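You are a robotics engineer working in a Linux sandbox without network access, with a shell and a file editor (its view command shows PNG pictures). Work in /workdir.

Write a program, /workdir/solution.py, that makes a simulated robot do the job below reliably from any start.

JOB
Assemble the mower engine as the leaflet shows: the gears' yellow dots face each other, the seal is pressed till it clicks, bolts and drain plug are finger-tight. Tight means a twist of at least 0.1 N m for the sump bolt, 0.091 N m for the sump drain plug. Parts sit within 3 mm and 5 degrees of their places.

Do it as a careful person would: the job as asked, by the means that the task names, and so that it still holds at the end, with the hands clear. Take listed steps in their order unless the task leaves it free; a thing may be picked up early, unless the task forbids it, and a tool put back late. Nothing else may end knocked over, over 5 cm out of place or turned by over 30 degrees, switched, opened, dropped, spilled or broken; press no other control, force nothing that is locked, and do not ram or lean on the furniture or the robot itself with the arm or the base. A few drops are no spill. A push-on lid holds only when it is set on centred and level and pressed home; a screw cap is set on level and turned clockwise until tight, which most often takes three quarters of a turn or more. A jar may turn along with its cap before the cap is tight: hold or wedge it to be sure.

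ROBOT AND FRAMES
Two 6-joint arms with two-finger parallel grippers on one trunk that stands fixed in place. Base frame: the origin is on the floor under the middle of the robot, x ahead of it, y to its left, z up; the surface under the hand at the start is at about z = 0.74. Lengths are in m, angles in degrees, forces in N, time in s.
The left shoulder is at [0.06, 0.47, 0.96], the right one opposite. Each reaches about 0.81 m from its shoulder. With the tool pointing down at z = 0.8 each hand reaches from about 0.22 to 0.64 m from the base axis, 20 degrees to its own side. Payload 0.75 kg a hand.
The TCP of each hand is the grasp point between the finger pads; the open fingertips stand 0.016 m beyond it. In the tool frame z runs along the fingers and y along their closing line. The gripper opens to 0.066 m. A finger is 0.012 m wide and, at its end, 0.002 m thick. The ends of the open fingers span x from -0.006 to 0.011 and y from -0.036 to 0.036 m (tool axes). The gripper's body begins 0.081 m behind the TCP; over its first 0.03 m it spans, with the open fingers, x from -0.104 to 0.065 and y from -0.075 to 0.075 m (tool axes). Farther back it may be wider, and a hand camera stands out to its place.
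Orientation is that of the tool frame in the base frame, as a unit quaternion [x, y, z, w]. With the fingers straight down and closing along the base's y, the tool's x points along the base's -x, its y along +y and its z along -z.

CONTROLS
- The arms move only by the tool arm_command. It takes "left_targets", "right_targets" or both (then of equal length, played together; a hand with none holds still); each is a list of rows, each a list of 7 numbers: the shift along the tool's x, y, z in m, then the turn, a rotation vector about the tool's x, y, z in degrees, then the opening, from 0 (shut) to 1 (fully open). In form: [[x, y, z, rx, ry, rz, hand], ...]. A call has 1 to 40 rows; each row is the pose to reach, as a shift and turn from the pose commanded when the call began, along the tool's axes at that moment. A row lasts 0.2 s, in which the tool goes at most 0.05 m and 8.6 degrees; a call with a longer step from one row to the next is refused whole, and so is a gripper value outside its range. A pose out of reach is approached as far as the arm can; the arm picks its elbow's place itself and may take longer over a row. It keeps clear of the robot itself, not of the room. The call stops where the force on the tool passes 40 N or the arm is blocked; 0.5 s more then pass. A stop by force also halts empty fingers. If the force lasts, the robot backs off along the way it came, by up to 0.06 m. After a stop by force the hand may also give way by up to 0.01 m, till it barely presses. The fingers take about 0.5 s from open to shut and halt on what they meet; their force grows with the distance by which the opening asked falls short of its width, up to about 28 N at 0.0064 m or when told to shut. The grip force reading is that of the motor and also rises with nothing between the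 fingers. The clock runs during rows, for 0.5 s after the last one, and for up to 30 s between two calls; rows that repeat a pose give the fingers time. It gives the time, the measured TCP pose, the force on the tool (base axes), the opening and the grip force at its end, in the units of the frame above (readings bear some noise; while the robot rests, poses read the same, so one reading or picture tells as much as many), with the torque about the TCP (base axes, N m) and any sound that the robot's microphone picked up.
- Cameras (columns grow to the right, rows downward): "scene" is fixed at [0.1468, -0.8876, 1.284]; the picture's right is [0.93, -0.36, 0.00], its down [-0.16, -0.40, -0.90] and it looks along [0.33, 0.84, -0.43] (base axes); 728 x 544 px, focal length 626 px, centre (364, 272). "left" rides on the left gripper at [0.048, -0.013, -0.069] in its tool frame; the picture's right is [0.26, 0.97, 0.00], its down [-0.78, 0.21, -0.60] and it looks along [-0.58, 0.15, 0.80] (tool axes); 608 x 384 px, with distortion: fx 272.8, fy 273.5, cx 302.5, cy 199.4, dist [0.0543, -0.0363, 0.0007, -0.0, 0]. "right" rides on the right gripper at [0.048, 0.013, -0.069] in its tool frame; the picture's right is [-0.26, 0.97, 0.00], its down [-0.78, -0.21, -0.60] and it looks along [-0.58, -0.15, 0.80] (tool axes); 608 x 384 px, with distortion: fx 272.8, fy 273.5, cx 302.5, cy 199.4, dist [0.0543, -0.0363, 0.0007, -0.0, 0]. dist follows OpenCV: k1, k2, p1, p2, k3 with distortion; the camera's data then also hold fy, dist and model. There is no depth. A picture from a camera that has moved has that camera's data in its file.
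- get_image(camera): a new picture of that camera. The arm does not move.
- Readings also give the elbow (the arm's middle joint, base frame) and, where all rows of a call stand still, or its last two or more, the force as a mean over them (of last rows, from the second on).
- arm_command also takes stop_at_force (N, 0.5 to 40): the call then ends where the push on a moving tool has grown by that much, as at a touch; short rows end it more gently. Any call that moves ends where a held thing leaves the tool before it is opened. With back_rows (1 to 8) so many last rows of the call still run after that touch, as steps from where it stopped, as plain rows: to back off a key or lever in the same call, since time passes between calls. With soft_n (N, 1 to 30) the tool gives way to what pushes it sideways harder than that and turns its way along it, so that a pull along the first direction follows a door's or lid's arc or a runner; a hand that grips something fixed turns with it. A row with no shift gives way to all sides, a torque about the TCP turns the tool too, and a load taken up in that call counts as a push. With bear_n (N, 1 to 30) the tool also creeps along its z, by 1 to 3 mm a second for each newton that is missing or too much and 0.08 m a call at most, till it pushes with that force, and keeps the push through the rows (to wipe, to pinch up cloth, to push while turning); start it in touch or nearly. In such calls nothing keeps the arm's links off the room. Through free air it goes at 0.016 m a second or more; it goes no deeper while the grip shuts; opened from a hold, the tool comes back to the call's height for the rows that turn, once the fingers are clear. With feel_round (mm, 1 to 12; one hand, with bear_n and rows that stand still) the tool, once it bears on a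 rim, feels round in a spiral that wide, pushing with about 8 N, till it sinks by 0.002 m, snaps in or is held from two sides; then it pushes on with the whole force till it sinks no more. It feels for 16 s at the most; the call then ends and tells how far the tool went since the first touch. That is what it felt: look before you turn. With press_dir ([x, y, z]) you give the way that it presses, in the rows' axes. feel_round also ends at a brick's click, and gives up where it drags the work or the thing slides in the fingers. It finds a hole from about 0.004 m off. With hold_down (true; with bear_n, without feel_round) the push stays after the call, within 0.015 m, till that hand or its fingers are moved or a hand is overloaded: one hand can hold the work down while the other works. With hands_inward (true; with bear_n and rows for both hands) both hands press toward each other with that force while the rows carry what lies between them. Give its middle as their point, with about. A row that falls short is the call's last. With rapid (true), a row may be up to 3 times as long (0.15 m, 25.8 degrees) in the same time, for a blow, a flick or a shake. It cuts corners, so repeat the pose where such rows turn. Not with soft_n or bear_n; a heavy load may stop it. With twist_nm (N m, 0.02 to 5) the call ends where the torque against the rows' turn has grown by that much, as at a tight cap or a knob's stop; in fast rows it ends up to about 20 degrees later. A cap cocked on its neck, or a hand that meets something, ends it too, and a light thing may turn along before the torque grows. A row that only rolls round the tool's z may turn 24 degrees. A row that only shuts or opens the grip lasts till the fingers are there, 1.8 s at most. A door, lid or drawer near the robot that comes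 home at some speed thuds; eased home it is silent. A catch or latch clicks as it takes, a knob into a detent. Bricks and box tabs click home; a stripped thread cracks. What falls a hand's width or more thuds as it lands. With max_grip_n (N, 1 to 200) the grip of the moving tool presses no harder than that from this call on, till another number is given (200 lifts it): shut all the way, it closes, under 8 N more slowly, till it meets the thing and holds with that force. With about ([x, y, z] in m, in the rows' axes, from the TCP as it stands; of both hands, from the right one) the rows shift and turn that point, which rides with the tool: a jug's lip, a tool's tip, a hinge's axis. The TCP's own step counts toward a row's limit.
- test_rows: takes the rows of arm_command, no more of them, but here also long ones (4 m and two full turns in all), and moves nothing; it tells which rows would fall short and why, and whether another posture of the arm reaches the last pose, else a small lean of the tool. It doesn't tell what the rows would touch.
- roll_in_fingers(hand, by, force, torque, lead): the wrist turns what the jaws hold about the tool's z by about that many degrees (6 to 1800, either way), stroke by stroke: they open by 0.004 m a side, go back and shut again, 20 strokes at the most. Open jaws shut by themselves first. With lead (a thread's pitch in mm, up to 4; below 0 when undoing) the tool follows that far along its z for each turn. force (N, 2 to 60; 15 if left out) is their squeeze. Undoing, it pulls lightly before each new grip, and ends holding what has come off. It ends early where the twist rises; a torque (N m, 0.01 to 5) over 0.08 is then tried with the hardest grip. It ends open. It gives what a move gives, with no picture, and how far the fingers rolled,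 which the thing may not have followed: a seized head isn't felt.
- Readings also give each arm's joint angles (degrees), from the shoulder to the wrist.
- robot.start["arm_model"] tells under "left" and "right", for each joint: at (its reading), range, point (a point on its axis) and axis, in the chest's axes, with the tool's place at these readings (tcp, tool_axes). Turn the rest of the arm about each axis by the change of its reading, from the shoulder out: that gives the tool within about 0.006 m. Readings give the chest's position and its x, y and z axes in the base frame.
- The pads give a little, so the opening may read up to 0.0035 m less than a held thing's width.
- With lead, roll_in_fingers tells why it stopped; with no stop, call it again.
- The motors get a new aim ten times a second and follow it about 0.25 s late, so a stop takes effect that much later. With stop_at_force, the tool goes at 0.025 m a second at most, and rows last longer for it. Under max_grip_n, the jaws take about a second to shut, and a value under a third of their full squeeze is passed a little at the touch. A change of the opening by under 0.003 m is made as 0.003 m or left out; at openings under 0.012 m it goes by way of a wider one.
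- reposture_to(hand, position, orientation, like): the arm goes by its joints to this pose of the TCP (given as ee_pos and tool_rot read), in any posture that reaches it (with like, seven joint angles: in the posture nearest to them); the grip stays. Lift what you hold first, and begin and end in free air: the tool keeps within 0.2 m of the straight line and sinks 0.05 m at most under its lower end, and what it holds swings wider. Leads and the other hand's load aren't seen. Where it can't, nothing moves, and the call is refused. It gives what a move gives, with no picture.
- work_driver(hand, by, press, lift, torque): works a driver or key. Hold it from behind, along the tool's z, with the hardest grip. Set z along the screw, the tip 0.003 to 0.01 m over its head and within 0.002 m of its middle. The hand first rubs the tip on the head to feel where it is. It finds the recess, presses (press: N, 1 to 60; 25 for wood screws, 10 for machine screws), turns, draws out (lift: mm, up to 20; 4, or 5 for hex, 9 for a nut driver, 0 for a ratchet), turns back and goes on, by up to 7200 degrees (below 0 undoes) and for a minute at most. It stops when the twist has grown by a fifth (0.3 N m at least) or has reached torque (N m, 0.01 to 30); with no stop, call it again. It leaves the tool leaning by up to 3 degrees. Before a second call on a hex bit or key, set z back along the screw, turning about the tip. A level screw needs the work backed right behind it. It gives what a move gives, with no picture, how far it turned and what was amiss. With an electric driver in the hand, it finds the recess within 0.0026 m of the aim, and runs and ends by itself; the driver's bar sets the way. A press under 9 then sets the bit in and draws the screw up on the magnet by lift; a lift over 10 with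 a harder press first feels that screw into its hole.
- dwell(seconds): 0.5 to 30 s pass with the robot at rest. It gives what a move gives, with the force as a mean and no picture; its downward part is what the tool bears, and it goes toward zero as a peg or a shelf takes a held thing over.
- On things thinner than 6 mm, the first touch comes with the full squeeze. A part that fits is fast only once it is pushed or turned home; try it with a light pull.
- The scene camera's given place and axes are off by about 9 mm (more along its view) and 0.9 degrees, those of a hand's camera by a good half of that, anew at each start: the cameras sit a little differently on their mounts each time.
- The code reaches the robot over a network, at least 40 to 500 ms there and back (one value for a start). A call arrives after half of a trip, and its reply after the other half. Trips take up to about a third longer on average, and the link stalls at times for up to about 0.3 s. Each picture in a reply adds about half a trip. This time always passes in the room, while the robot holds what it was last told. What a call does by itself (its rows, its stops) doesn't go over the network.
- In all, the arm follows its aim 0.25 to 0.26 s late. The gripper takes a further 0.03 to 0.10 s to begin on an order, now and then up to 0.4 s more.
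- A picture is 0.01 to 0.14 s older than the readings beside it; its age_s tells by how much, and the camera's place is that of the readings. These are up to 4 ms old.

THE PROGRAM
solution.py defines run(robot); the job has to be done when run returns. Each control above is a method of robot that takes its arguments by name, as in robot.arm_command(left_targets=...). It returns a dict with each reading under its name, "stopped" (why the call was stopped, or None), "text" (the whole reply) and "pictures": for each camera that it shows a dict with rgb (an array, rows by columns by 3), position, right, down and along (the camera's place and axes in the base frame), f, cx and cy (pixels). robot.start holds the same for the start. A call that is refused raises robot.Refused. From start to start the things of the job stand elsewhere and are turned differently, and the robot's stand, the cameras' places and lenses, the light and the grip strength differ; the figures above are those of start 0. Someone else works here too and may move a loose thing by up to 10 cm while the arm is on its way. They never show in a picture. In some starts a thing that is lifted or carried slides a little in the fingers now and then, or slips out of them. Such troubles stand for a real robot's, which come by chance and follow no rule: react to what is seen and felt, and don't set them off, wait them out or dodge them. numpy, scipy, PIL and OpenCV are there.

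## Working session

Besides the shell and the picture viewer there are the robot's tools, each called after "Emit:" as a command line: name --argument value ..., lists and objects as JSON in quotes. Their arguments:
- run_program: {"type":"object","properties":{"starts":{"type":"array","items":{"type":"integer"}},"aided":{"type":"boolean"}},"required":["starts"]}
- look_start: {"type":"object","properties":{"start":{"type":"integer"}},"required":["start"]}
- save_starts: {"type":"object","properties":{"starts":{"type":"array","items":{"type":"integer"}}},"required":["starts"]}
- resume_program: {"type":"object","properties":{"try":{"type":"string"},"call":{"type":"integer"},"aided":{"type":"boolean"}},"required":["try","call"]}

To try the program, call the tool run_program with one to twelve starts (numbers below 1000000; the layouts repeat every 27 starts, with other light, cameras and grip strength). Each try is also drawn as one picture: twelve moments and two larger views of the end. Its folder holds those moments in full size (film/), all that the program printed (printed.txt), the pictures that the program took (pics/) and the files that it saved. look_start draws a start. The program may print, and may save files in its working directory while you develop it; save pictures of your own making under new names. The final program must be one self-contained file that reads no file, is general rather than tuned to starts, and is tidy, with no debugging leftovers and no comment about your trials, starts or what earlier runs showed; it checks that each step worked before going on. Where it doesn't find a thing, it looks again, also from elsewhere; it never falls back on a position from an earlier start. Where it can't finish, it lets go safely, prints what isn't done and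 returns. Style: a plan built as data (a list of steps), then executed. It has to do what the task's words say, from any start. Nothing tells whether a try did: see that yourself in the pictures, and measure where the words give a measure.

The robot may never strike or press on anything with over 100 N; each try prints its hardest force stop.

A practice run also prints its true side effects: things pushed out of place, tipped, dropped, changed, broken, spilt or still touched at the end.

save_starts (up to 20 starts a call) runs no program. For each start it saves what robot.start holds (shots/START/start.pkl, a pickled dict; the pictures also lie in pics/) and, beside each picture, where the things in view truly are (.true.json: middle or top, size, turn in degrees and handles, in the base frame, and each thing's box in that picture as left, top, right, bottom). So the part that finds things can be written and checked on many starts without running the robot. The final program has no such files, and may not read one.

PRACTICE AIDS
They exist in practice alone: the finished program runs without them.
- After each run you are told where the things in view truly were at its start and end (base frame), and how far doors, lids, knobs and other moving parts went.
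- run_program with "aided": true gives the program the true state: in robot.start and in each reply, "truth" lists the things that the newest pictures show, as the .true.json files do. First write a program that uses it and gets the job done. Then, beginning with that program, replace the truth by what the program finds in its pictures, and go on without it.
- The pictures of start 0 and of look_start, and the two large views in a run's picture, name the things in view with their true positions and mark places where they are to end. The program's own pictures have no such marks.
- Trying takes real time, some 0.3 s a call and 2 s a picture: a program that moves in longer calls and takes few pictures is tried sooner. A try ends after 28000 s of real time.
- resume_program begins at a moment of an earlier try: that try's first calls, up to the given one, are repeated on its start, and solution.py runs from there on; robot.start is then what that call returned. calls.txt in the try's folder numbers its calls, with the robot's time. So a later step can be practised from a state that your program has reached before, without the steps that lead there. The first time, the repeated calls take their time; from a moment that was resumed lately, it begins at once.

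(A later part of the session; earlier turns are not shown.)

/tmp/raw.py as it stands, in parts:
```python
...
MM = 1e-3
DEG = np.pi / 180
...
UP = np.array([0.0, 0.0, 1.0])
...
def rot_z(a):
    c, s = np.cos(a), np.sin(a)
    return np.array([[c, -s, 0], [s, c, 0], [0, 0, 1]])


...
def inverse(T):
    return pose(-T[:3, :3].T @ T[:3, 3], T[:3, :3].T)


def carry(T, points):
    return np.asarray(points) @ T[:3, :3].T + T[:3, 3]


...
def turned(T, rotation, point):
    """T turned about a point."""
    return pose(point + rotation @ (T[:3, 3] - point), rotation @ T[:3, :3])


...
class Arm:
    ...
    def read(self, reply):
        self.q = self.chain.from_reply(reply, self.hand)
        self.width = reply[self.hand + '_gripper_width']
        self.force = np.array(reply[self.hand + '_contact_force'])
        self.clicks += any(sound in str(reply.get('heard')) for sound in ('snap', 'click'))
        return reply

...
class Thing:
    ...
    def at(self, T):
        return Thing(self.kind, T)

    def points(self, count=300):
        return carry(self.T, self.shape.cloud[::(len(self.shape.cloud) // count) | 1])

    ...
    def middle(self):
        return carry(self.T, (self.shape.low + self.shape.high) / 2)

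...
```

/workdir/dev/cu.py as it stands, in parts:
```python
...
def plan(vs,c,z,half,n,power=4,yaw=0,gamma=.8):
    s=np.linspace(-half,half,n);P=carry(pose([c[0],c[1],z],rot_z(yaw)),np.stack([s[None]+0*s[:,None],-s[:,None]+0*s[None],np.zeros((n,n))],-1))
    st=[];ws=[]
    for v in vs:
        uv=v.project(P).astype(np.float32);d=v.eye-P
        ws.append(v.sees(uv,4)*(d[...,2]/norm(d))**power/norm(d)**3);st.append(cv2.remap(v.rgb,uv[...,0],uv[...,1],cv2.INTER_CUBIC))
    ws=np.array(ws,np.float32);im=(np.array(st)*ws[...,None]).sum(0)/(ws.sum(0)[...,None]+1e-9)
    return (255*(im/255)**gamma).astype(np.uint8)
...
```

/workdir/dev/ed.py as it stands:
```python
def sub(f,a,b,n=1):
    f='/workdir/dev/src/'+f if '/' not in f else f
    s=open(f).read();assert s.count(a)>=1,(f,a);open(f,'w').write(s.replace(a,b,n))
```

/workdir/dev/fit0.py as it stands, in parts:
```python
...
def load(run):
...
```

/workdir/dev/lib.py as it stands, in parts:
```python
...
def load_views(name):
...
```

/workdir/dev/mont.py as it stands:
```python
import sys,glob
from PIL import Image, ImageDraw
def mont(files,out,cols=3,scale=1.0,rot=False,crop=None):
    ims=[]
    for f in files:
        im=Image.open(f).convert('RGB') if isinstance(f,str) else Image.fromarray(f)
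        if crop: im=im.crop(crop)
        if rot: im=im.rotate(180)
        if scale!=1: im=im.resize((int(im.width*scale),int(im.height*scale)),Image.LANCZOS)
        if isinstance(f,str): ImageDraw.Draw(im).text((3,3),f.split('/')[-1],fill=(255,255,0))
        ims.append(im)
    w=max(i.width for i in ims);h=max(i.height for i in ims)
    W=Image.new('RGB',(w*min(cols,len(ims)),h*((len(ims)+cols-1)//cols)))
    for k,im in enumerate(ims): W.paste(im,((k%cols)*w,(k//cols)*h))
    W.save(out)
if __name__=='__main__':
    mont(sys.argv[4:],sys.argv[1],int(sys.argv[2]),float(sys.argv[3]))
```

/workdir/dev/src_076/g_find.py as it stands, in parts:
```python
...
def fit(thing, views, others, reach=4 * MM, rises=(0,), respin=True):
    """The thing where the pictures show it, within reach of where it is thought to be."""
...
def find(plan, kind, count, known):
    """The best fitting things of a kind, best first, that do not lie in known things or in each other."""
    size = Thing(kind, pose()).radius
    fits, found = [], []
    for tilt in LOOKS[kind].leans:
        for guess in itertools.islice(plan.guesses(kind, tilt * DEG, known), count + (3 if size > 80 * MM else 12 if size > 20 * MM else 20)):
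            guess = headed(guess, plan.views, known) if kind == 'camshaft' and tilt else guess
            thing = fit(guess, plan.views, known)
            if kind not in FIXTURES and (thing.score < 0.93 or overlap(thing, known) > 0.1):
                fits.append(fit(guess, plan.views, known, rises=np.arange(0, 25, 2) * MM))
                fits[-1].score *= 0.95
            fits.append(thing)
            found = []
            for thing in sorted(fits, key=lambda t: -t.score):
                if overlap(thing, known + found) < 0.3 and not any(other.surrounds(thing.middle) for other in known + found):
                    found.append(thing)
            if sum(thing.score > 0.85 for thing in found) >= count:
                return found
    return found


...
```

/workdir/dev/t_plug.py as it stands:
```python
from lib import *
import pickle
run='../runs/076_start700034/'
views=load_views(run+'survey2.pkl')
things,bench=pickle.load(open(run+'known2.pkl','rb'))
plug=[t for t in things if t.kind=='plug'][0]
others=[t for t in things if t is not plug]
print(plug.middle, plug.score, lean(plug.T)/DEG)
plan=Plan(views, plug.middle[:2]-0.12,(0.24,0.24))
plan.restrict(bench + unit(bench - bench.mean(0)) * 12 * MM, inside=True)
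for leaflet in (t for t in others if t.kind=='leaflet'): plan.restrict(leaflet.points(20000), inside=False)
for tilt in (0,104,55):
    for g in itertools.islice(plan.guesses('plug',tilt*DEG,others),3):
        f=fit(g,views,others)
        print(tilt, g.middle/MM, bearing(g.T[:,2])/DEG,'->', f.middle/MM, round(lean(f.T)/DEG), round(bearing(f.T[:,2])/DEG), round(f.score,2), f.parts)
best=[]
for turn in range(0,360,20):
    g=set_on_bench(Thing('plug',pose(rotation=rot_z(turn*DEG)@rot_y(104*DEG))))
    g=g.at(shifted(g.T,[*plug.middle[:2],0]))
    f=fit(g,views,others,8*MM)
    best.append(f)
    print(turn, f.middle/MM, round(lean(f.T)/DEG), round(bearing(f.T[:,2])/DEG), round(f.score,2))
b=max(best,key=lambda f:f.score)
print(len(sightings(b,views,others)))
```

```bash
cd /workdir/dev; export OMP_NUM_THREADS=1; grep -n "def keep" -A8 lib.py | cut -c1-220; cat >> lib.py <<'EOF'
def load_stock(run, k):
    """views, things, bench of survey k of a run"""
    A, V, D = load_views('/workdir/runs/%s/survey%d.pkl' % (run, k))
    things, bench = pickle.load(open('/workdir/runs/%s/known%d.pkl' % (run, k), 'rb'))
    return V, [Thing(*t) for t in things], bench
EOF
python - <<'EOF'
s=open('t_plug.py').read()
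s=s.replace("views=load_views(run+'survey2.pkl')\nthings,bench=pickle.load(open(run+'known2.pkl','rb'))","views,things,bench=load_stock('076_start700034',2)")
open('t_plug.py','w').write(s)
EOF
python t_plug.py
```

```text
103:def keep(S,views):
104-    dump_views(views,S.arms,'survey%d.pkl'%S.surveys)
105-    pickle.dump(([(k.kind,k.T,k.score) for k in S.things],S.bench),open('known%d.pkl'%S.surveys,'wb'))
106-T0=time.time()
107-def true_note(S,i):
108-    p=S.mounted[-1].middle;E=[e for e in LOG['robot'].truth or [] if NAMES.get(e['name'])==PLAN[i].kind and norm(np.subtract(e['centre'],p))<.03]
109-    for e in E: note('true',PLAN[i].kind,'z %.1f'%(e['centre'][2]/MM-p[2]/MM),'yaw',e['yaw'],'tilt',e['tilt'],'engine %.1f'%(bearing(S.place_of(PLAN[0],0)[:,0])/DEG))
110-def drive(robot,state=None,steps=range(17)):
111-    """dev driver: from a saved state (resume), the saved survey of this start, or a new survey"""
[ 0.65 -0.41  0.75] 0.7011665631536228 53.856197456877084
0 [ 646.87 -406.95  749.9 ] 0.0 -> [ 645.87 -407.95  749.7 ] 0 0 0.66 (np.float64(0.3816796699382874), np.float64(0.8252351575871979))
0 [ 663.87 -375.95  749.9 ] 0.0 -> [ 661.67 -377.11  749.8 ] 0 0 0.25 (np.float64(0.45465843227508357), np.float64(0.010120879621154337))
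0 [ 548.87 -459.95  749.9 ] 0.0 -> [ 547.96 -462.18  749.78] 0 0 0.33 (np.float64(0.3293089453150401), np.float64(0.19817999571167716))
104 [ 644.87 -407.95  751.13] 66.37999172712817 -> [ 646.48 -407.48  749.81] 100 57 0.62 (np.float64(0.36163385609477927), np.float64(0.7590776162304191))
104 [ 548.87 -453.95  751.13] 92.93198841797943 -> [ 548.71 -455.08  748.24] 106 91 0.31 (np.float64(0.3159249844582495), np.float64(0.18640780573301266))
104 [ 535.87 -453.95  751.13] 92.93198841797943 -> [ 538.25 -454.44  747.25] 103 98 0.35 (np.float64(0.33829415080497716), np.float64(0.20668988205776984))
55 [ 644.87 -407.95  749.2 ] 26.551996690851265 -> [ 644.35 -409.95  747.32] 57 40 0.69 (np.float64(0.4018445058763893), np.float64(0.721181377087136))
55 [ 663.87 -371.95  749.2 ] -81.20403474606171 -> [ 665.61 -371.29  747.34] 53 -91 0.29 (np.float64(0.5312479343614391), np.float64(0.007929314823306395))
55 [ 550.87 -445.95  749.2 ] 92.93198841797943 -> [ 550.56 -447.27  747.84] 54 88 0.36 (np.float64(0.3971058198862137), np.float64(0.16144001646814013))
0 [ 645.3  -407.66  749.87] 103 23 0.59
20 [ 646.24 -407.27  747.8 ] 101 42 0.66
40 [ 645.87 -407.06  747.23] 103 45 0.67
60 [ 647.11 -407.84  750.29] 99 55 0.65
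80 [ 646.98 -408.44  748.4 ] 104 65 0.62
100 [ 646.07 -408.8   749.43] 102 76 0.61
120 [ 644.64 -408.49  750.85] 104 111 0.54
140 [ 651.91 -409.67  750.63] 99 150 0.58
160 [ 651.65 -409.99  750.54] 99 150 0.58
180 [ 646.18 -402.64  750.86] 99 -158 0.5
200 [ 647.56 -405.3   750.3 ] 106 -129 0.77
220 [ 648.07 -405.56  750.25] 104 -123 0.84
240 [ 648.08 -405.55  750.23] 104 -123 0.86
260 [ 648.08 -405.55  750.23] 104 -123 0.86
280 [ 642.26 -408.94  752.28] 101 -94 0.55
300 [ 641.07 -405.3   749.92] 99 -41 0.56
320 [ 641.15 -405.6   749.61] 99 -40 0.57
340 [ 647.52 -408.11  751.19] 104 -8 0.53
6
```

```bash
cd /workdir/dev; export OMP_NUM_THREADS=1; python - <<'EOF'
from ed import sub
sub('g_find.py', """            fits.append(thing)
            found = []
""", """            if kind == 'plug' and tilt and 0.5 < thing.score < 0.93:
                # From above it is hard to tell which way a lying plug points.
                fits += [fit(guess.at(turned(guess.T, rot_z(turn * DEG), guess.middle)), plan.views, known, 7 * MM) for turn in range(30, 360, 30)]
            fits.append(thing)
            found = []
""")
EOF
grep -n "hemmed\|TROUBLE\|rake\|pick bolt\|stock\|found" ../runs/076_start124532/log.txt | cut -c1-200 | head -30; grep -n "TIGHT\|CORNERED\|HOPELESS" src/i_plan.py src/h_room.py | head; python show.py 076_start124532 -full -raw 137 138 139 141 142 140; grep -n "crankcase" -A22 src/e_shapes.py | sed -n 1,50p
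```

```text
138: 291   789 TROUBLE the sleeve is not where it was
139: 364   925 stock sleeve [0.4 -0.1 0.7] 0.12
140: 364   925 stock bolt [0.6 0.2 0.7] 0.87
141: 364   925 found (sleeve [392.1 -71.7 748.9] 0.00 1.03)
298: 651  1325 hemmed in (bolt [610.0 -27.0 746.5] 13.31)
299: 651  1325 rake with 19.78 now 13.31 right 17.52 H(40.3,0,0)
308: 677  1369 raked [0.3 -2.2 -0.6 -0.3 -0.0 0.0] [7.8 7.8 -1.5] #79
407: 844  1876 pick bolt left 6.30 H(40.3,0,0) 32.37
429: 944  2067 pick bolt left 11.99 H(19,0,0) 9.62
440: 975  2120 pick bolt left 6.09 H(40.3,0,0) 43.13
459:1069  2291 pick bolt left 14.99 H(1,0,18) 10.46
469:1096  2327 TROUBLE the left arm was stopped on its way
472:1170  2464 stock bolt [0.6 0.2 0.7] 0.71
473:1170  2464 found
474:1170  2464 pick bolt right 16.36 H(19,0,-18) 27.63
483:1196  2514 pick bolt left 6.43 H(40.3,0,0) 32.35
514:1306  2705 pick bolt left 15.01 H(1,0,18) 11.13
523:1332  2734 TROUBLE the bolt is not in the fingers
527:1335  2739 TROUBLE the left arm was stopped on its way
529:1409  2873 stock bolt [0.6 0.2 0.7] 0.18
530:1409  2873 found
536:1416  2893 TROUBLE the bolt does not show in its place
537:1488  3030 stock bolt [0.4 0.1 0.8] 0.68
538:1488  3030 found
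539:1488  3030 pick bolt left 2.62 H(40.3,0,0) 9.24
541:1491  3043 TROUBLE the bolt is not where it was
542:1563  3175 stock bolt [0.4 0.1 0.8] 0.74
543:1563  3175 found (bolt [266.7 84.8 747.1] 82.92 0.60)
544:1563  3175 pick bolt left 0.90 H(40.3,0,0) 1.12
548:1569  3193 TROUBLE the bolt is not where it was
src/i_plan.py:26:DETOUR, TIGHT, CORNERED, HOPELESS, DEAD_END = 3.0, 8.0, 13.0, 36.0, 100.0
182:def crankcase():
183-    shape = flange(16, RIM, True).prism(box(-93, 99, -127, 81), 0, 16, shown='').prism(belt(WALL, 0), 16, 20, shown='')
184-    shape.prism(box(57, 165, -32, 32), 0, 66, shown='').prism(box(87, 154, -44, 44), 0, 71, shown='')
185-    shape.prism(belt([(-3, 0, 38), (22, 0, 18)], 0), 20, 58, shown='')
186-    shape.lathe([(0, 58), (15, 58), (15, 61.6), (11, 61.6), (11, 117.9), (9, 119.9), (9, 142.9), (6.9, 146), (0, 146)])
187-    shape.lathe(tube(7.15, 12.2, 20, 39), CAM_AT)
188-    shape.lathe([(0, 20), (8, 20), (8, 62.8), (3, 62.8), (3, 84.5), (2, 86.5), (0, 86.5)], GOVERNOR_AT)
189-    for at in DOWELS_AT + BOLTS_AT:
190-        shape.bore(5.2 if at in DOWELS_AT else 4.25, at, RIM, 58)
191-    return shape.done()
192-
193-
194-def gasket():
195-    shape = flange(0, 1.8, True)
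196-    for at in DOWELS_AT + BOLTS_AT:
197-        shape.bore(5.6 if at in DOWELS_AT else 4.8, at, 1.8)
198-    return shape.done()
199-
200-
201-def cover():
202-    shape = flange(0, 24.7, False, 'top foot').lathe(tube(0, 10, 24.7, 32.6), CAM_AT).lathe(tube(0, 11.3, 24.7, 30.3), PLUG_AT)
203-    shape.lathe([(0, 24.7), (23, 24.7), (23, 40.2), (18.3, 40.2), (17.7, 34.5), (0, 34.5)])
204-    for at in BOLTS_AT:
--
253:        'crankcase': crankcase(), 'leaflet': leaflet(), 'rack': rack(),
254-        'gasket stand': stand(170, 64, 13.3, 55), 'washer stand': stand(28.5, 26, 11, 28.5),
255-        'gasket': gasket(), 'cover': cover(), 'camshaft': camshaft(), 'governor gear': governor(),
256-        'plain camshaft': camshaft_stem().lathe(tube(0, 39.5, 37, 47))
257-                                         .lathe([(0, 47), (7, 47), (7, 73), (4.7, 76), (0, 76)]).done(),
258-        'timing gear': Shape(23).lathe(tube(11.2, 19.5, 0, 14), shown=False).line(teeth(26, 19.5), 14)
259-                                .bore(11.2, (0, 0), 14).line(circle(2.7, (16.6, 0)), 14).done(),
260-        'sleeve': Shape(8).lathe([(3.2, 0), (5.9, 0), (6.05, 17), (0, 17), (0, 14), (3.2, 14)]).done(),
261-        'washer': Shape(19).lathe(tube(11.4, 17.85, 0, 1.8), shown=False)
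262-                           .line(circle(11.4), 1.8).line(circle(17.85), 1.8).done(),
263-        'bearing': Shape(23).lathe(tube(11.15, 22, 0, 12)).line(circle(14.2), 12).line(circle(19.05), 12).done(),
264-        'dowel': Shape(7).lathe([(0, 0), (3.9, 0), (5, 1.5), (5, 18.5), (3.9, 20), (0, 20)]).done(),
265-        'seal': Shape(19).lathe([(11.3, 0), (17, 0), (17.9, 1), (17.9, 7.5), (17.5, 8), (12.5, 8), (11.3, 5)])
266-                         .line(circle(14.25), 8).line(circle(16.25), 8).done(),
267-        'pulley': Shape(29).lathe([(9.15, 0), (27, 0), (27, 2), (20, 11), (27, 18.5), (27, 20), (14, 20), (14, 22.9), (9.15, 22.9)]).done(),
268-        'plug': Shape(12).lathe([(0, 0), (4.5, 0), (6, 3), (6, 8.6), (10.3, 8.6), (10.3, 10.2), (0, 10.2)])
269-                         .prism(hexagon(16), 10.2, 19.8, shown='top corners foot').done(),
270-        'bolt': Shape(11).lathe([(0, 0), (2.7, 0), (4.05, 3), (4.05, 16.8), (3.75, 16.9), (3.75, 37.9), (8.5, 37.9), (8.5, 39.3), (0, 39.3)])
271-                         .prism(hexagon(13), 39.3, 49, shown='top corners').done(),
272-    }
273-
274-
275-SHAPES = shapes()
```

View /workdir/v/a.png

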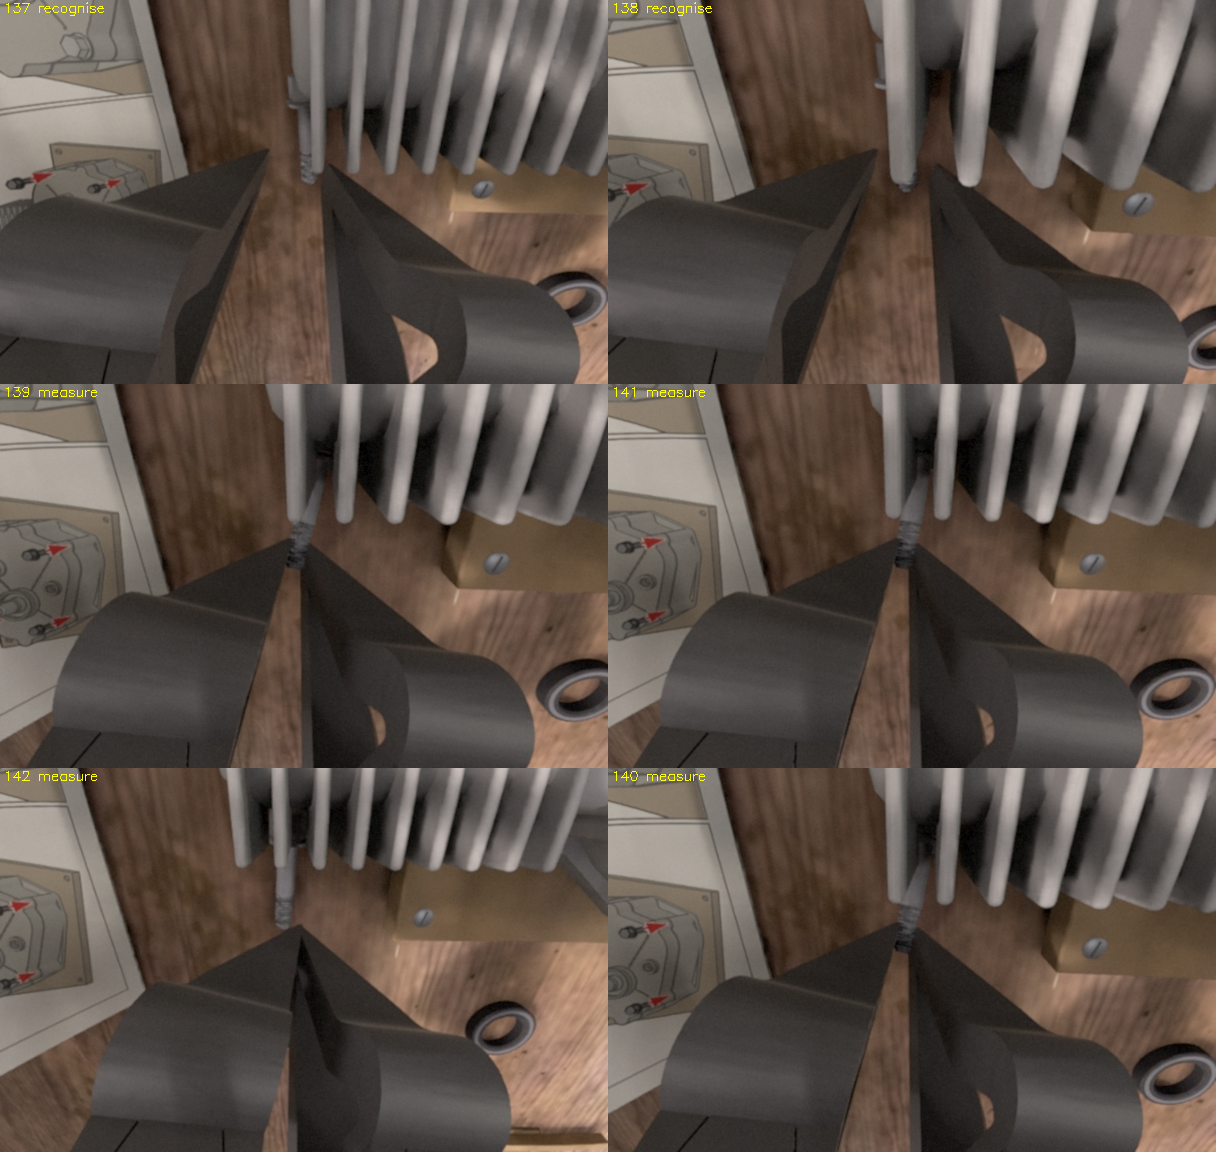

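```bash
cd /workdir/dev; sed -n '298,318p;455,486p' ../runs/076_start124532/log.txt | cut -c1-200; python - <<'EOF'
from lib import *
for k in (1,2,3,4):
    V,T,b=load_stock('076_start124532',k)
    c=[t for t in T if t.kind=='crankcase'][0]
    print(k,[(np.round(carry(inverse(c.T),t.T[:3,3])/MM),np.round(carry(inverse(c.T),carry(t.T,UP*.049))/MM),round(t.score,2)) for t in T if t.kind=='bolt' and t.middle[2]<.77])
print(np.round(carry(inverse(c.T),np.array([.592,.241,.746]))/MM))
EOF
cat src/i_plan.py; sed -n 60,178p src/h_room.py
```

```text
 651  1325 hemmed in (bolt [610.0 -27.0 746.5] 13.31)
 651  1325 rake with 19.78 now 13.31 right 17.52 H(40.3,0,0)
 655  1342 recognise bolt [-0.2 0.2 0.1 -0.2 2.9 -1.2] 1.17 #74
 659  1346 at grip [-0.5 0.4 0.3 -0.1 0.2 -0.1]
 660  1346 recognise bolt [-0.1 -0.1 0.3 -0.1 1.1 -0.2] 1.25 #75
 661  1348 shut 13.60 31.80 [0.8 0.0 -0.6 -20.8 0.3 -12.0]
 663  1350 measure bolt [0.4 1.0 -1.0 -0.7 1.1 0.2] 1.08 13.60 #76
 666  1357 measure bolt [-0.1 -0.2 0.1 -1.0 -0.6 -0.1] 1.01 13.40 #77
 666  1357 stroke of 16.08 [593.7 -1.0 739.8] [15.0 -56.0 0.0] 18.71 42.00
 675  1365 behind [-0.4 -1.1 -0.8 -0.5 -0.0 -0.6] [2.5 2.6 -1.2] #78
 677  1369 raked [0.3 -2.2 -0.6 -0.3 -0.0 0.0] [7.8 7.8 -1.5] #79
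 679  1371 measure bolt [0.7 -0.4 -1.2 -0.0 2.0 -0.1] 0.85 13.40 #80
 695  1408 sought [622.9 -75.3 746.5] (bolt [598.2 -62.1 746.6] 82.56 0.86) #81
 698  1414 measure bolt [0.2 -0.1 -0.7 0.1 0.4 -0.0] 1.24 13.40 #82
 700  1417 down [-0.1 0.9 -1.0 0.4 -0.2 0.1]
 703  1421 pick gasket left 0.67 H(-1.5,0,0) 0.10
 707  1432 recognise gasket [0.2 0.1 0.1 0.0 0.0 0.0] 0.95 #83
 711  1436 touch [0.8 -0.2 1.5 -0.1 -0.3 -0.0] [-2.6 -0.7 0.8]
 712  1438 at grip [1.7 -0.3 1.7 -0.1 -0.5 -0.1]
 713  1438 recognise gasket [-0.1 -0.0 0.2 -0.0 0.0 0.1] 0.99 #84
 715  1440 shut 18.10 3.90 [-1.3 0.0 -1.7 0.0 -0.5 -0.1]
1059  2267 stroke 17 -99.72 12.00 [-0.3 -3.3 -0.0] [-0.1 -0.5 1.7]
1065  2284 stroke 18 -3.59 13.40 [0.5 0.4 -0.4] [4.9 -4.3 2.6]
1069  2291 gauge bolt [0.1 -0.2 0.5 -0.0 0.1 99.2] 0.47 1.07 #116
1069  2291 ===== 12 bolt real 2488 cpu 196
1069  2291 pick bolt left 14.99 H(1,0,18) 10.46
1072  2303 recognise bolt [-0.8 0.7 0.0 -0.1 1.8 0.0] 1.00 #117
1088  2317 at grip [-1.5 -0.9 -3.0 1.3 0.9 -0.1]
1089  2317 recognise bolt [0.2 -0.6 0.0 0.1 -1.5 0.1] 1.07 #118
1090  2319 shut 5.60 32.30 [0.5 -2.8 2.4 0.3 -1.4 18.0]
1092  2320 slid? 0.70 0.95 [2.4 -0.0 6.8 -0.1 8.8 -0.0]
1092  2320 measure bolt [2.4 -0.0 6.8 -0.1 8.8 -0.0] 0.95 5.50 #119
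1094  2322 slid? 0.62 0.82 [0.7 0.1 9.3 -0.2 4.1 -0.0]
1094  2322 measure bolt [-0.5 -0.5 0.1 0.2 -0.4 0.0] 0.62 5.60 #120
1096  2327 STOPPED stopped in row 7 (left hand): the held thing left the tool; the commanded pose is now the measured one
1096  2327 TROUBLE the left arm was stopped on its way
1097  2327 slid? 0.25 0.48 [3.8 -0.5 14.1 -0.3 28.6 -0.1]
1097  2327 measure bolt [-0.3 -0.2 -0.1 0.1 0.2 0.0] 0.25 0.00 #121
1170  2464 stock bolt [0.6 0.2 0.7] 0.71
1170  2464 found
1170  2464 pick bolt right 16.36 H(19,0,-18) 27.63
1173  2487 recognise bolt [0.0 -0.5 0.1 1.2 -0.2 -0.0] 1.25 #122
1183  2496 at grip [-0.5 0.7 -0.8 -0.4 -0.3 -0.2]
1184  2496 recognise bolt [1.4 -0.9 -0.0 -0.4 0.1 -0.8] 0.92 #123
1185  2497 shut 5.50 31.80 [-0.6 6.5 1.5 -7.2 -0.4 -13.8]
1187  2499 measure bolt [1.1 -0.4 0.5 0.0 2.8 -0.2] 0.81 5.50 #124
1190  2507 measure bolt [1.0 -0.0 0.9 0.6 1.9 -0.6] 1.13 5.50 #125
1192  2510 down [0.4 0.2 0.3 0.0 0.1 0.3]
1196  2514 recognise bolt [1.0 -0.3 -0.0 -0.2 2.1 0.9] 1.23 #126
1196  2514 pick bolt left 6.43 H(40.3,0,0) 32.35
1200  2526 recognise bolt [0.6 0.4 0.0 0.0 -0.5 0.5] 1.12 #127
1207  2532 at grip [0.4 -0.9 0.2 -0.1 0.3 -0.4]
1208  2532 recognise bolt [0.0 -0.1 0.1 0.0 -0.3 -0.4] 1.17 #128
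1 [(array([-142., -310.,    4.]), array([-138., -359.,    9.]), np.float64(0.97)), (array([ 183., -222.,    3.]), array([ 146., -191.,    9.]), np.float64(0.92)), (array([   1., -158.,    4.]), array([ -42., -136.,   10.]), np.float64(0.9)), (array([170.,  63.,   2.]), array([172.,  14.,  10.]), np.float64(0.89))]
2 [(array([-142., -311.,    3.]), array([-138., -359.,    9.]), np.float64(0.97)), (array([ 183., -222.,    3.]), array([ 146., -191.,    9.]), np.float64(0.92)), (array([   1., -158.,    5.]), array([ -42., -136.,   10.]), np.float64(0.9)), (array([170.,  62.,   2.]), array([172.,  14.,   9.]), np.float64(0.89))]
3 [(array([ 177., -246.,    3.]), array([ 129., -237.,   10.]), np.float64(0.92)), (array([163.,  63.,   2.]), array([163.,  15.,  10.]), np.float64(0.71))]
4 []
[145.  62.   6.]


# ---------------------------------------------------------------------------- the plan

# Where a part goes in the engine's frame: its place, and the heights of its foot where it has to find a way in,
# where it is let go and where it ends (all in mm); how hard it may be pushed (N); its turn; what is done to it then.
Step = namedtuple('Step', 'kind at mouths release seat force turn finish', defaults=(0, 0.0, None))
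CRANK_END, CRANK_STEP, DOWEL_END = 146, 120, 82.7
PLAN = [
    Step('timing gear', (0, 0), [CRANK_END, CRANK_STEP], 61.6, 61.6, 14, bearing(CAM_AT)),
    Step('camshaft', CAM_AT, [39], 27, 27, 8, bearing(CAM_AT) + np.pi),
    Step('governor gear', GOVERNOR_AT, [86.5], 62.8, 62.8, 8),
    Step('sleeve', GOVERNOR_AT, [86.5], 73.5, 73.5, 5),
    Step('washer', (0, 0), [CRANK_END], 122, 75.6),
    Step('bearing', (0, 0), [CRANK_END, CRANK_STEP], 112, 77.6, 8, finish='press'),
    *(Step('dowel', at, [RIM], 64, 62.7, 26, finish='press') for at in DOWELS_AT),
    Step('gasket', (0, 0), [DOWEL_END], 81.5, RIM),
    Step('cover', (0, 0), [CRANK_END, 111.5, 88, DOWEL_END], 73.5, 73.5, 14),
    *(Step('bolt', at, [98.2], 70, 60.3, 5, finish='screw') for at in BOLTS_AT),
    Step('plug', PLUG_AT, [103.8], 104.3, 95.2, finish='screw'),
    Step('seal', (0, 0), [CRANK_END], 122, 108, finish='press'),
    Step('pulley', (0, 0), [CRANK_END], 119.9, 119.9, 20),
]
HOVER, THREAD, FIRST_TURN = 30 * MM, 1.25 * MM, 40 * DEG
# Costs: of a stop on the bench; of grips that are better avoided, likely to fail and not worth a try; of a stop with no way on.
DETOUR, TIGHT, CORNERED, HOPELESS, DEAD_END = 3.0, 8.0, 13.0, 36.0, 100.0
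ATTEMPTS = 8

Pick = namedtuple('Pick', 'cost arm hold grip')


def cheapest(options):
    return min(options, key=lambda option: option[0])


def step_of(thing):
    return next(step for step in PLAN if step.kind == thing.kind)


def picks(arms, kind, hold, T, relief, onward=(0, 0)):
    """Each arm's best way to take a kind from this pose with this hold, given what the way on will cost."""
    for arm, then in zip(arms, onward):
        costs = grip_costs(arm, kind, hold, T, HOVER, relief) + then
        best = np.unravel_index(costs.argmin(), costs.shape)
        yield Pick(costs[best], arm, hold, grips(kind, hold)[best])


def easy_picks(arms, thing, relief, limit=np.inf):
    """The ways to take a thing with any hold that may cost less than the limit, the easiest first."""
    found = []
    for hold in [UPENDED] if upside_down(thing) else HOLDS[thing.kind]:
        if hold.cost <= min([limit, *(pick.cost for pick in found)]):
            found += picks(arms, thing.kind, hold, thing.T, relief)
    return sorted(found, key=lambda pick: pick.cost)


def clearance(step, height):
    """How far above this height a hand is clear of the engine."""
    return (step.mouths[0] + 12 - height) * MM


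class Routes:
    """The ways in which the arms can bring a part to its place."""

    def __init__(self, shop, step, thing):
        self.arms, self.thing, self.kind, self.hold = shop.arms, thing, step.kind, HOLDS[step.kind][0]
        self.relief, self.burden = shop.relief(thing), BURDENS.get(step.kind, 0)
        radius = norm(thing.shape.cloud - thing.shape.cloud.mean(0)).max()
        self.spots = self.relief.free_spots(shop.bench, min(radius + 6 * MM, 80 * MM))
        self.goal, self.rise = shop.place_of(step, step.release), clearance(step, step.release)
        self.seats = [self.seat_costs(arm) for arm in self.arms]
        self.least = np.min(self.seats) + (0 if 0 in LOOKS[self.kind].leans else 5)

    def seat_costs(self, arm):
        """What each grip costs at the end of the way."""
        costs = grip_costs(arm, self.kind, self.hold, self.goal, self.rise, self.relief, 1.5 * MM) + self.keeling(grips(self.kind, self.hold))
        return costs if self.kind in KEYED else costs.min(1, keepdims=True)

    def keeling(self, grips):
        """The cost of pushing a dowel home with slanting fingers."""
        return (np.arccos(np.clip(-grips[..., 2, 2], -1, 1)) / (15 * DEG)) ** 2 * (self.kind == 'dowel')

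    def direct(self, T, relief=None):
        return cheapest(picks(self.arms, self.kind, self.hold, T, relief, self.seats))

    def best_pick(self, detour):
        """The pick that leads straight to the seat, unless a stop on the bench makes all easier."""
        best = self.direct(self.thing.T, self.relief)
        for pick in easy_picks(self.arms, self.thing, self.relief, best.cost)[:3]:
            if pick.cost + detour + self.least < best.cost:
                onward, _ = self.stopover(pick.arm, squared(pick.grip, pick.hold), pick.hold)
                best = cheapest([best, pick._replace(cost=pick.cost + detour + onward)])
        return best

    def seating(self, arm, grip, hold):
        """The cost of seating the part from this grip, and its pose for that."""
        goals = np.array([spun(self.goal, turn) for turn in np.arange(0, 1 if self.kind in KEYED else 360, 5) * DEG])
        costs = awkwardness(arm, goals @ grip, self.rise, self.relief, (hold.across + 3) * MM, self.burden)
        if self.kind == 'plug':
            costs = np.max([np.roll(costs, turn) for turn in range(round(FIRST_TURN / (5 * DEG)) + 1)], axis=0)
        own = drawbacks(self.kind, hold, grip) + self.keeling(grip) if hold == self.hold else np.inf
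        return cheapest(zip(costs + own, goals))

    def stopover(self, arm, grip, hold):
        """The cost of going on from this grip by way of a place on the bench, and the part's pose there."""
        turns, lying = [rot_z(turn) for turn in np.arange(0, 360, 15) * DEG], lean(self.thing.T) > 70 * DEG
        rolled = min((spun(self.thing.T, turn * DEG) for turn in range(-60, 61, 3)), key=lambda T: T[2] @ grip[:, 2] + abs(T[2] @ grip[:, 1]))
        rests = turns * (0 in LOOKS[self.kind].leans) + [R @ rolled[:3, :3] for R in turns if lying]
        rests = [set_on_bench(self.thing.at(pose(rotation=R))).T for R in rests]
        guesses = []
        for spot in self.spots:
            poses = pose([*spot, 0]) @ rests
            costs = awkwardness(arm, poses @ grip, HOVER, burden=self.burden)
            costs[self.relief.room(poses, self.thing.at(pose()).points(), 3.0, -MM) < 5 * MM] = np.inf
            some = np.argsort(costs)[:min(np.isfinite(costs).sum(), 12 if lying or self.kind in KEYED else 1)]
            guesses += [(costs[i] + min(self.direct(poses[i]).cost, DEAD_END), poses[i]) for i in some]
        best = np.inf, None
        for guess, T in sorted(guesses, key=lambda guess: guess[0]):
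            if guess < best[0] - 0.7:
                down = awkwardness(arm, shifted(T, UP * 2.5 * MM)[None] @ grip, HOVER, self.relief, (hold.across + 6) * MM, self.burden)[0]
                best = cheapest([best, (down + min(self.direct(T, self.relief).cost, DEAD_END), T)])
        return best


class Raking(Routes):
    """The ways in which the arms can push a thing out of a corner with the tip of a bolt."""

    def __init__(self, shop, bolt, target, last):
        self.arms, self.target = shop.arms, target
        self.others = [thing for thing in shop.others(bolt) if thing is not target]
        self.cleared = Relief(self.others)
        strokes = [stroke for turn in range(0, 360, 15) for stroke in self.strokes_along(level(turn * DEG), last)]
        self.strokes = sorted(strokes, key=lambda stroke: stroke[0])[:24]
        super().__init__(shop, step_of(bolt), bolt)
        self.rise = HOVER

    def strokes_along(self, way, last):
        """The pushes this way, well into where the target is easy to take: their costs, and the tip's start, way and length."""
        body, kind, options, before = self.target.points(), self.target.kind, [(np.inf, 0)], np.inf
        middle, tucked = np.r_[body.mean(0)[:2], BENCH], overlap(self.target, self.others)
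        toil = 4 * max(-way @ last, 0)
        for far in np.arange(15, 200, 15) * MM:
            there = self.target.at(shifted(self.target.T, way * far))
            grazing = max(overlap(there, self.others) - tucked, 0)
            toil += 0.75 + 30 * grazing
            if grazing > 0.25 or toil > min(options)[0]:
                break
            cost = min(pick.cost for hold in HOLDS[kind][:3] for pick in picks(self.arms, kind, hold, there.T, self.cleared))
            options.append((max(cost, before) + toil, far))
            before = cost
        (cost, far), across = min(options), np.cross(UP, way)
        sides = (body - middle) @ across
        for aside, worse in ((0, 0), (0.6 * sides.min(initial=-10 * MM), 4), (0.6 * sides.max(initial=10 * MM), 4)) if far else ():
            starts = middle + across * aside - way * np.arange(-25, 60)[:, None] * MM
            near = norm(starts[:, None, :2] - body[:, :2]).min(1) < 7.5 * MM
            # A ring is drawn by its hole.
            first = 25 if not aside and not near[25] else np.flatnonzero(near).max() + 1
            yield cost + worse, starts[first] + UP * 2 * MM, way, min(far, 50 * MM) + 8 * MM

    def pushing(self, arm, grip):
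        """The cost of the best push with this grip on the bolt, the bolt's pose at its start, and its way."""
        probe = self.thing.at(inverse(grip)).points(120)
        radial = bearing(self.target.middle - arm.chain.shoulder)
        stances = np.array(list(itertools.product(range(2, 51, 8), range(-60, 61, 30), range(0, 360, 20)))) * DEG
        tools = np.array([pose(rotation=tool_axes(radial + turn, slant) @ rot_z(roll)) for slant, turn, roll in stances])
        tools = tools[(tools @ inverse(grip))[:, 2, 2] > np.cos(62 * DEG)]
        bolts = tools @ inverse(grip)
        tools[:, :3, 3] -= bolts[:, :3, 3] + bolts[:, :3, 2] * 2 * MM
        tools[:, 2, 3] -= (tools[:, 2, :3] @ probe.T).min(1) + tools[:, 2, 3]
        best = np.inf, None, None
        for worth, start, way, whole in self.strokes:
            # A shank that leans over the thing would ride up on it.
            slant = bolts[:, :3, 2] @ way
            costs = riding = np.where(slant > 0, 16, 3) * slant ** 2
            for length in np.linspace(0, whole, int(whole / (17 * MM)) + 2):
                some, relief = np.flatnonzero(costs + worth < best[0]), self.cleared if length else self.relief
                if not len(some):
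                    break
                poses, before = pose(start + way * length) @ tools[some], costs[some]
                room = relief.room(poses, probe, 3.0, 0.0)
                here = awkwardness(arm, poses, HOVER, relief, self.hold.width * MM) + np.where(room > 0.5 * MM, 8 * np.exp(-room / MM), np.inf)
                costs = np.full(len(tools), np.inf)
                costs[some] = np.maximum(before, here + riding[some])
                total = costs.min() + worth + (whole - length) / (12 * MM)
                if length > 18 * MM and total < best[0]:
                    best = total, pose(start) @ tools[costs.argmin()] @ inverse(grip), way * length
        return best

    def seat_costs(self, arm):
        table = grips(self.kind, self.hold)[:, 0]
        return np.array([[self.pushing(arm, grip)[0] if 0.45 < -grip[2, 2] < 0.8 else np.inf] for grip in table])

    def seating(self, arm, grip, hold):
        return self.pushing(arm, grip)[:2] if hold == self.hold else (np.inf, None)


class Tipping(Routes):
    """The ways in which the arms can tip a camshaft that lies upside down over the rim of its gear."""

    def arc(self, T, count):
        """Its poses from this one till it is past its balance, and the way in which the hand then draws back."""
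        ahead, body = unit(-T[:3, 2] * [1, 1, 0]), self.thing.at(T).points()
        rim = carry(T, UP * 42 * MM) + 40 * MM * np.cross(T[:3, 2], np.cross(UP, ahead))
        poses = [turned(T, rot(np.cross(UP, ahead) * turn), rim) for turn in np.linspace(0, lean(T) - 75 * DEG, count)]
        resting = [shifted(P, UP * (body[:, 2].min() - self.thing.at(P).points()[:, 2].min())) for P in poses]
        return np.array(resting), (40 * ahead + 25 * UP) * MM

    def direct(self, T, relief=None):
        (poses, back), table = self.arc(T, 4), grips(self.kind, UPENDED).reshape(-1, 4, 4)
        if relief and relief.room(poses[1:], self.thing.at(pose()).points(), 3.0, -5 * MM).min() < 3 * MM:
            return Pick(np.inf, None, None, None)
        options = []
        for arm in self.arms:
            costs = np.max([awkwardness(arm, P @ table, HOVER, relief, 26 * MM) for P in (*poses, shifted(poses[-1], back))], axis=0)
            options.append(Pick(costs.min(), arm, UPENDED, table[costs.argmin()]))
        return cheapest(options)
        for i in np.argsort(-room)[:(room > radius).sum()]:
            if all(norm(places[i] - spot) > 35 * MM for spot in spots):
                spots.append(places[i])
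        return spots


# ---------------------------------------------------------------------------- grips

# How a kind is held: the width between the fingers, how far down its axis the fingertips go and its greatest
# width across the fingers' way (mm), and the tool's pitches to that axis. A kind's first hold seats it. The others,
# at a cost, only move it on the bench: the tool may be rolled, and the thing lie askew till the fingers shut.
Hold = namedtuple('Hold', 'width floor across pitches cost roll askew', defaults=(range(0, 41, 10), 0, 0, 0))
ANY_PITCH = range(0, 141, 10)
HOLDS = {
    'timing gear': [Hold(38, 4, 42)],
    'camshaft': [Hold(14, 54, 14, range(0, 71, 10))],
    'governor gear': [Hold(43, 1.5, 47)],
    'sleeve': [Hold(12, 9.5, 12, ANY_PITCH)],
    'washer': [Hold(35, -0.5, 36)],
    'bearing': [Hold(42, 3, 44)],
    'dowel': [Hold(10, 9.5, 10, ANY_PITCH), Hold(10, 12, 10, ANY_PITCH, 1)],
    'gasket': [Hold(17.5, -1.5, 19)],
    'cover': [Hold(45, 27, 46, range(0, 46, 5))],
    'plug': [Hold(16, 11.2, 18.5, ANY_PITCH)],
    'seal': [Hold(35.8, 1.8, 36)],
    'pulley': [Hold(52, 8, 54)],
    'bolt': [Hold(13, 40.3, 15, ANY_PITCH), Hold(49, 19.5, 50, (82, 90, 98), 3, 90),
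             *(Hold(8, floor, 8 + abs(askew) / 3.5, range(30, 141, 6), (30 - floor) / 8 + (askew / 25) ** 2, 0, askew)
               for floor in (19, 13, 7, 1) for askew in (0, 18, -18, 35, -35, 50, -50))],
}
# A camshaft that lies upside down is taken by its lower end.
UPENDED = Hold(14, 0, 14, range(100, 181, 10))
BURDENS = {'camshaft': 0.45, 'cover': 0.45}
# A firm grip buckles the gasket and squashes the seal: the fingers shut on them only to this width.
GENTLE = {'gasket': 17 * MM, 'seal': 31 * MM}
# How far apart (mm) the fingertips stand on a part to press it down.
PRESSING = {'timing gear': 27, 'sleeve': 0, 'washer': 27, 'bearing': 27, 'dowel': 0, 'cover': 39, 'seal': 27, 'pulley': 22}
REMEDIES = {'gasket': 'coax', **dict.fromkeys(PRESSING, 'press')}


def awkwardness(arm, tools, rise, relief=None, width=OPEN, burden=0.0):
    """The cost of each of these tool poses, to be come down to from this much higher with the fingers so wide."""
    cost = np.full(len(tools), np.inf)
    slant, skew = np.arccos(np.clip(-tools[:, 2, 2], -1, 1)), np.abs(tools[:, 2, 1])
    some = np.flatnonzero((slant < 56 * DEG) & (skew < 0.7))
    low, high = arm.rough_joints(tools[some]), arm.rough_joints(pose(UP * rise) @ tools[some])
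    leeway = np.minimum(arm.chain.leeway(low), arm.chain.leeway(high))
    strain = np.maximum(arm.chain.strain(low, tools[some], burden) - arm.STRENGTH + 0.1, 0)
    off_trunk = (tools[some, 0, :3] @ BODY_SKIN.T).min(1) + tools[some, 0, 3] - TRUNK
    cost[some] = np.where((leeway > 1.5 * DEG) & (np.abs(low - high).max(-1) < 60 * DEG) & (off_trunk > 0),
                          (np.maximum(15 * DEG - leeway, 0) / (7 * DEG)) ** 2 + 3 * strain + 4 * np.exp(-off_trunk / (8 * MM)), np.inf)
    if relief:
        some = np.isfinite(cost)
        room = relief.room(tools[some], hand_points(width), 3.0, -1.6 * MM - 5 * MM * skew[some])
        cost[some] += np.where(room > 0.5 * MM, 12 * np.exp(-room / (1.5 * MM)) + (12 * MM - room) / (30 * MM), np.inf)
    for mishap in arm.mishaps:
        cost += 5 * np.exp(-norm(tools[:, :3, 3] - mishap[:3, 3]) / (100 * MM) - ((tools - mishap)[:, :3, :3] ** 2).sum((1, 2)))
    # The wrist is softest against a slant across the arm.
    sideways = np.cross(unit((tools[:, :3, 3] - arm.chain.shoulder) * [1, 1, 0]), tools[:, :3, 2])[:, 2]
    return cost + (slant / (25 * DEG)) ** 2 + (skew / 0.2) ** 2 + (sideways / 0.4) ** 2


def grip_sites(kind):
    """Where and facing which way the fingers may take a kind. The cover swings unless its boss is held by two of its twelve flats."""
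    if kind != 'gasket':
        step = 30 if kind == 'cover' else 6 if kind in THREADED else 10
        return np.array([pose(rotation=rot_z(heading * DEG)) for heading in range(0, 360, step)])
    band, eyes = Shape(1).line(belt(WALL, 0), 0, 1, 0).edges, np.array(DOWELS_AT + BOLTS_AT)
    band = band[norm(band[:, None, :2] - eyes).argmin(0)]
    return np.array([pose((np.r_[eye, 0] + 0.7 * outward) * MM, rot_z(bearing(along * way)))
                     for eye, along, outward in zip(eyes, band[:, 3:6], band[:, 6:]) for way in (1, -1)])


def fouls(kind, hold, grip):
    """Whether the shutting fingers would meet a wider piece of the thing than the one that they are to hold."""
    x, y, z = (carry(inverse(squared(grip, hold)), SHAPES[kind].cloud) / MM).T
    back, front, inner = (np.interp(-z, FINGER_DEPTHS, side) for side in FINGER_SIDES[:3])
    between = (x > back - 2.5) & (x < front + 2.5) & (z < 17)
    return sum((side * y - inner).max(initial=0, where=between) for side in (1, -1)) > hold.width + 2


@functools.cache
def grips(kind, hold):
    """The tool's poses in the frame of a thing that it holds so, by pitch and site."""
    sites, table = grip_sites(kind), []
    for pitch in np.union1d(hold.pitches, np.negative(hold.pitches)) * DEG:
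        axes = tool_axes(0, pitch)
        pad = np.array([4, 0, 15 - (3 - 5 * abs(np.cos(pitch)) if hold.cost else 4 * abs(np.sin(pitch)))])
        if kind in (*THIN, 'seal'):
            # Only the lower corner of a slanting fingertip gets at the edge of a thin thing.
            pad = pad - [3.5 * np.sign(np.round(axes[2, 0], 3)), 0, 0]
        lowest = ((np.array([(-1, 0, 15), (9, 0, 15), (-4, 0, 7), (10.5, 0, 7)]) - pad) @ axes[2]).min()
        rolled = axes @ rot_z((hold.roll + hold.askew) * DEG)
        table.append(sites @ pose(UP * (hold.floor - lowest) * MM, rolled) @ pose(-pad * MM))
    return np.array([row for row in table if not (hold.cost and fouls(kind, hold, row[0]))])


def squared(grip, hold):
    """What becomes of a grip once the fingers have shut."""
    return turned(grip, rot(grip[:3, 2] * -hold.askew * DEG), carry(grip, [4 * MM, 0, 0]))


def drawbacks(kind, hold, grips):
    """The cost of grips that slant on a thin thing, take the gasket elsewhere than at a dowel's eye,
    take a hexagon by its corners, or hide a bolt's shank behind its head."""
    if kind in THIN:
        elsewhere = norm(grips[..., :2, 3] - feet(kind)[0, :2]) > 20 * MM
        return 12 * (1 + grips[..., 2, 2]) + 15.0 * elsewhere
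    if kind not in THREADED or hold.cost:
        return 0.0
    off_flats = wrap(np.arctan2(grips[..., 1, 0], grips[..., 0, 0]), 60 * DEG) / (30 * DEG)
    end_on = np.abs(grips[..., 2, :3] @ unit(np.array([44, 0, -82]))) > np.cos(27 * DEG)
    return 2.0 * off_flats ** 2 if kind == 'plug' else 0.5 * off_flats ** 2 + 5.0 * end_on


def grip_costs(arm, kind, hold, T, rise, relief=None, spare=3 * MM):
    table = grips(kind, hold)
    costs = awkwardness(arm, T @ table.reshape(-1, 4, 4), rise, relief, hold.across * MM + 2 * spare, BURDENS.get(kind, 0))
    return costs.reshape(table.shape[:2]) + hold.cost + drawbacks(kind, hold, table)
```

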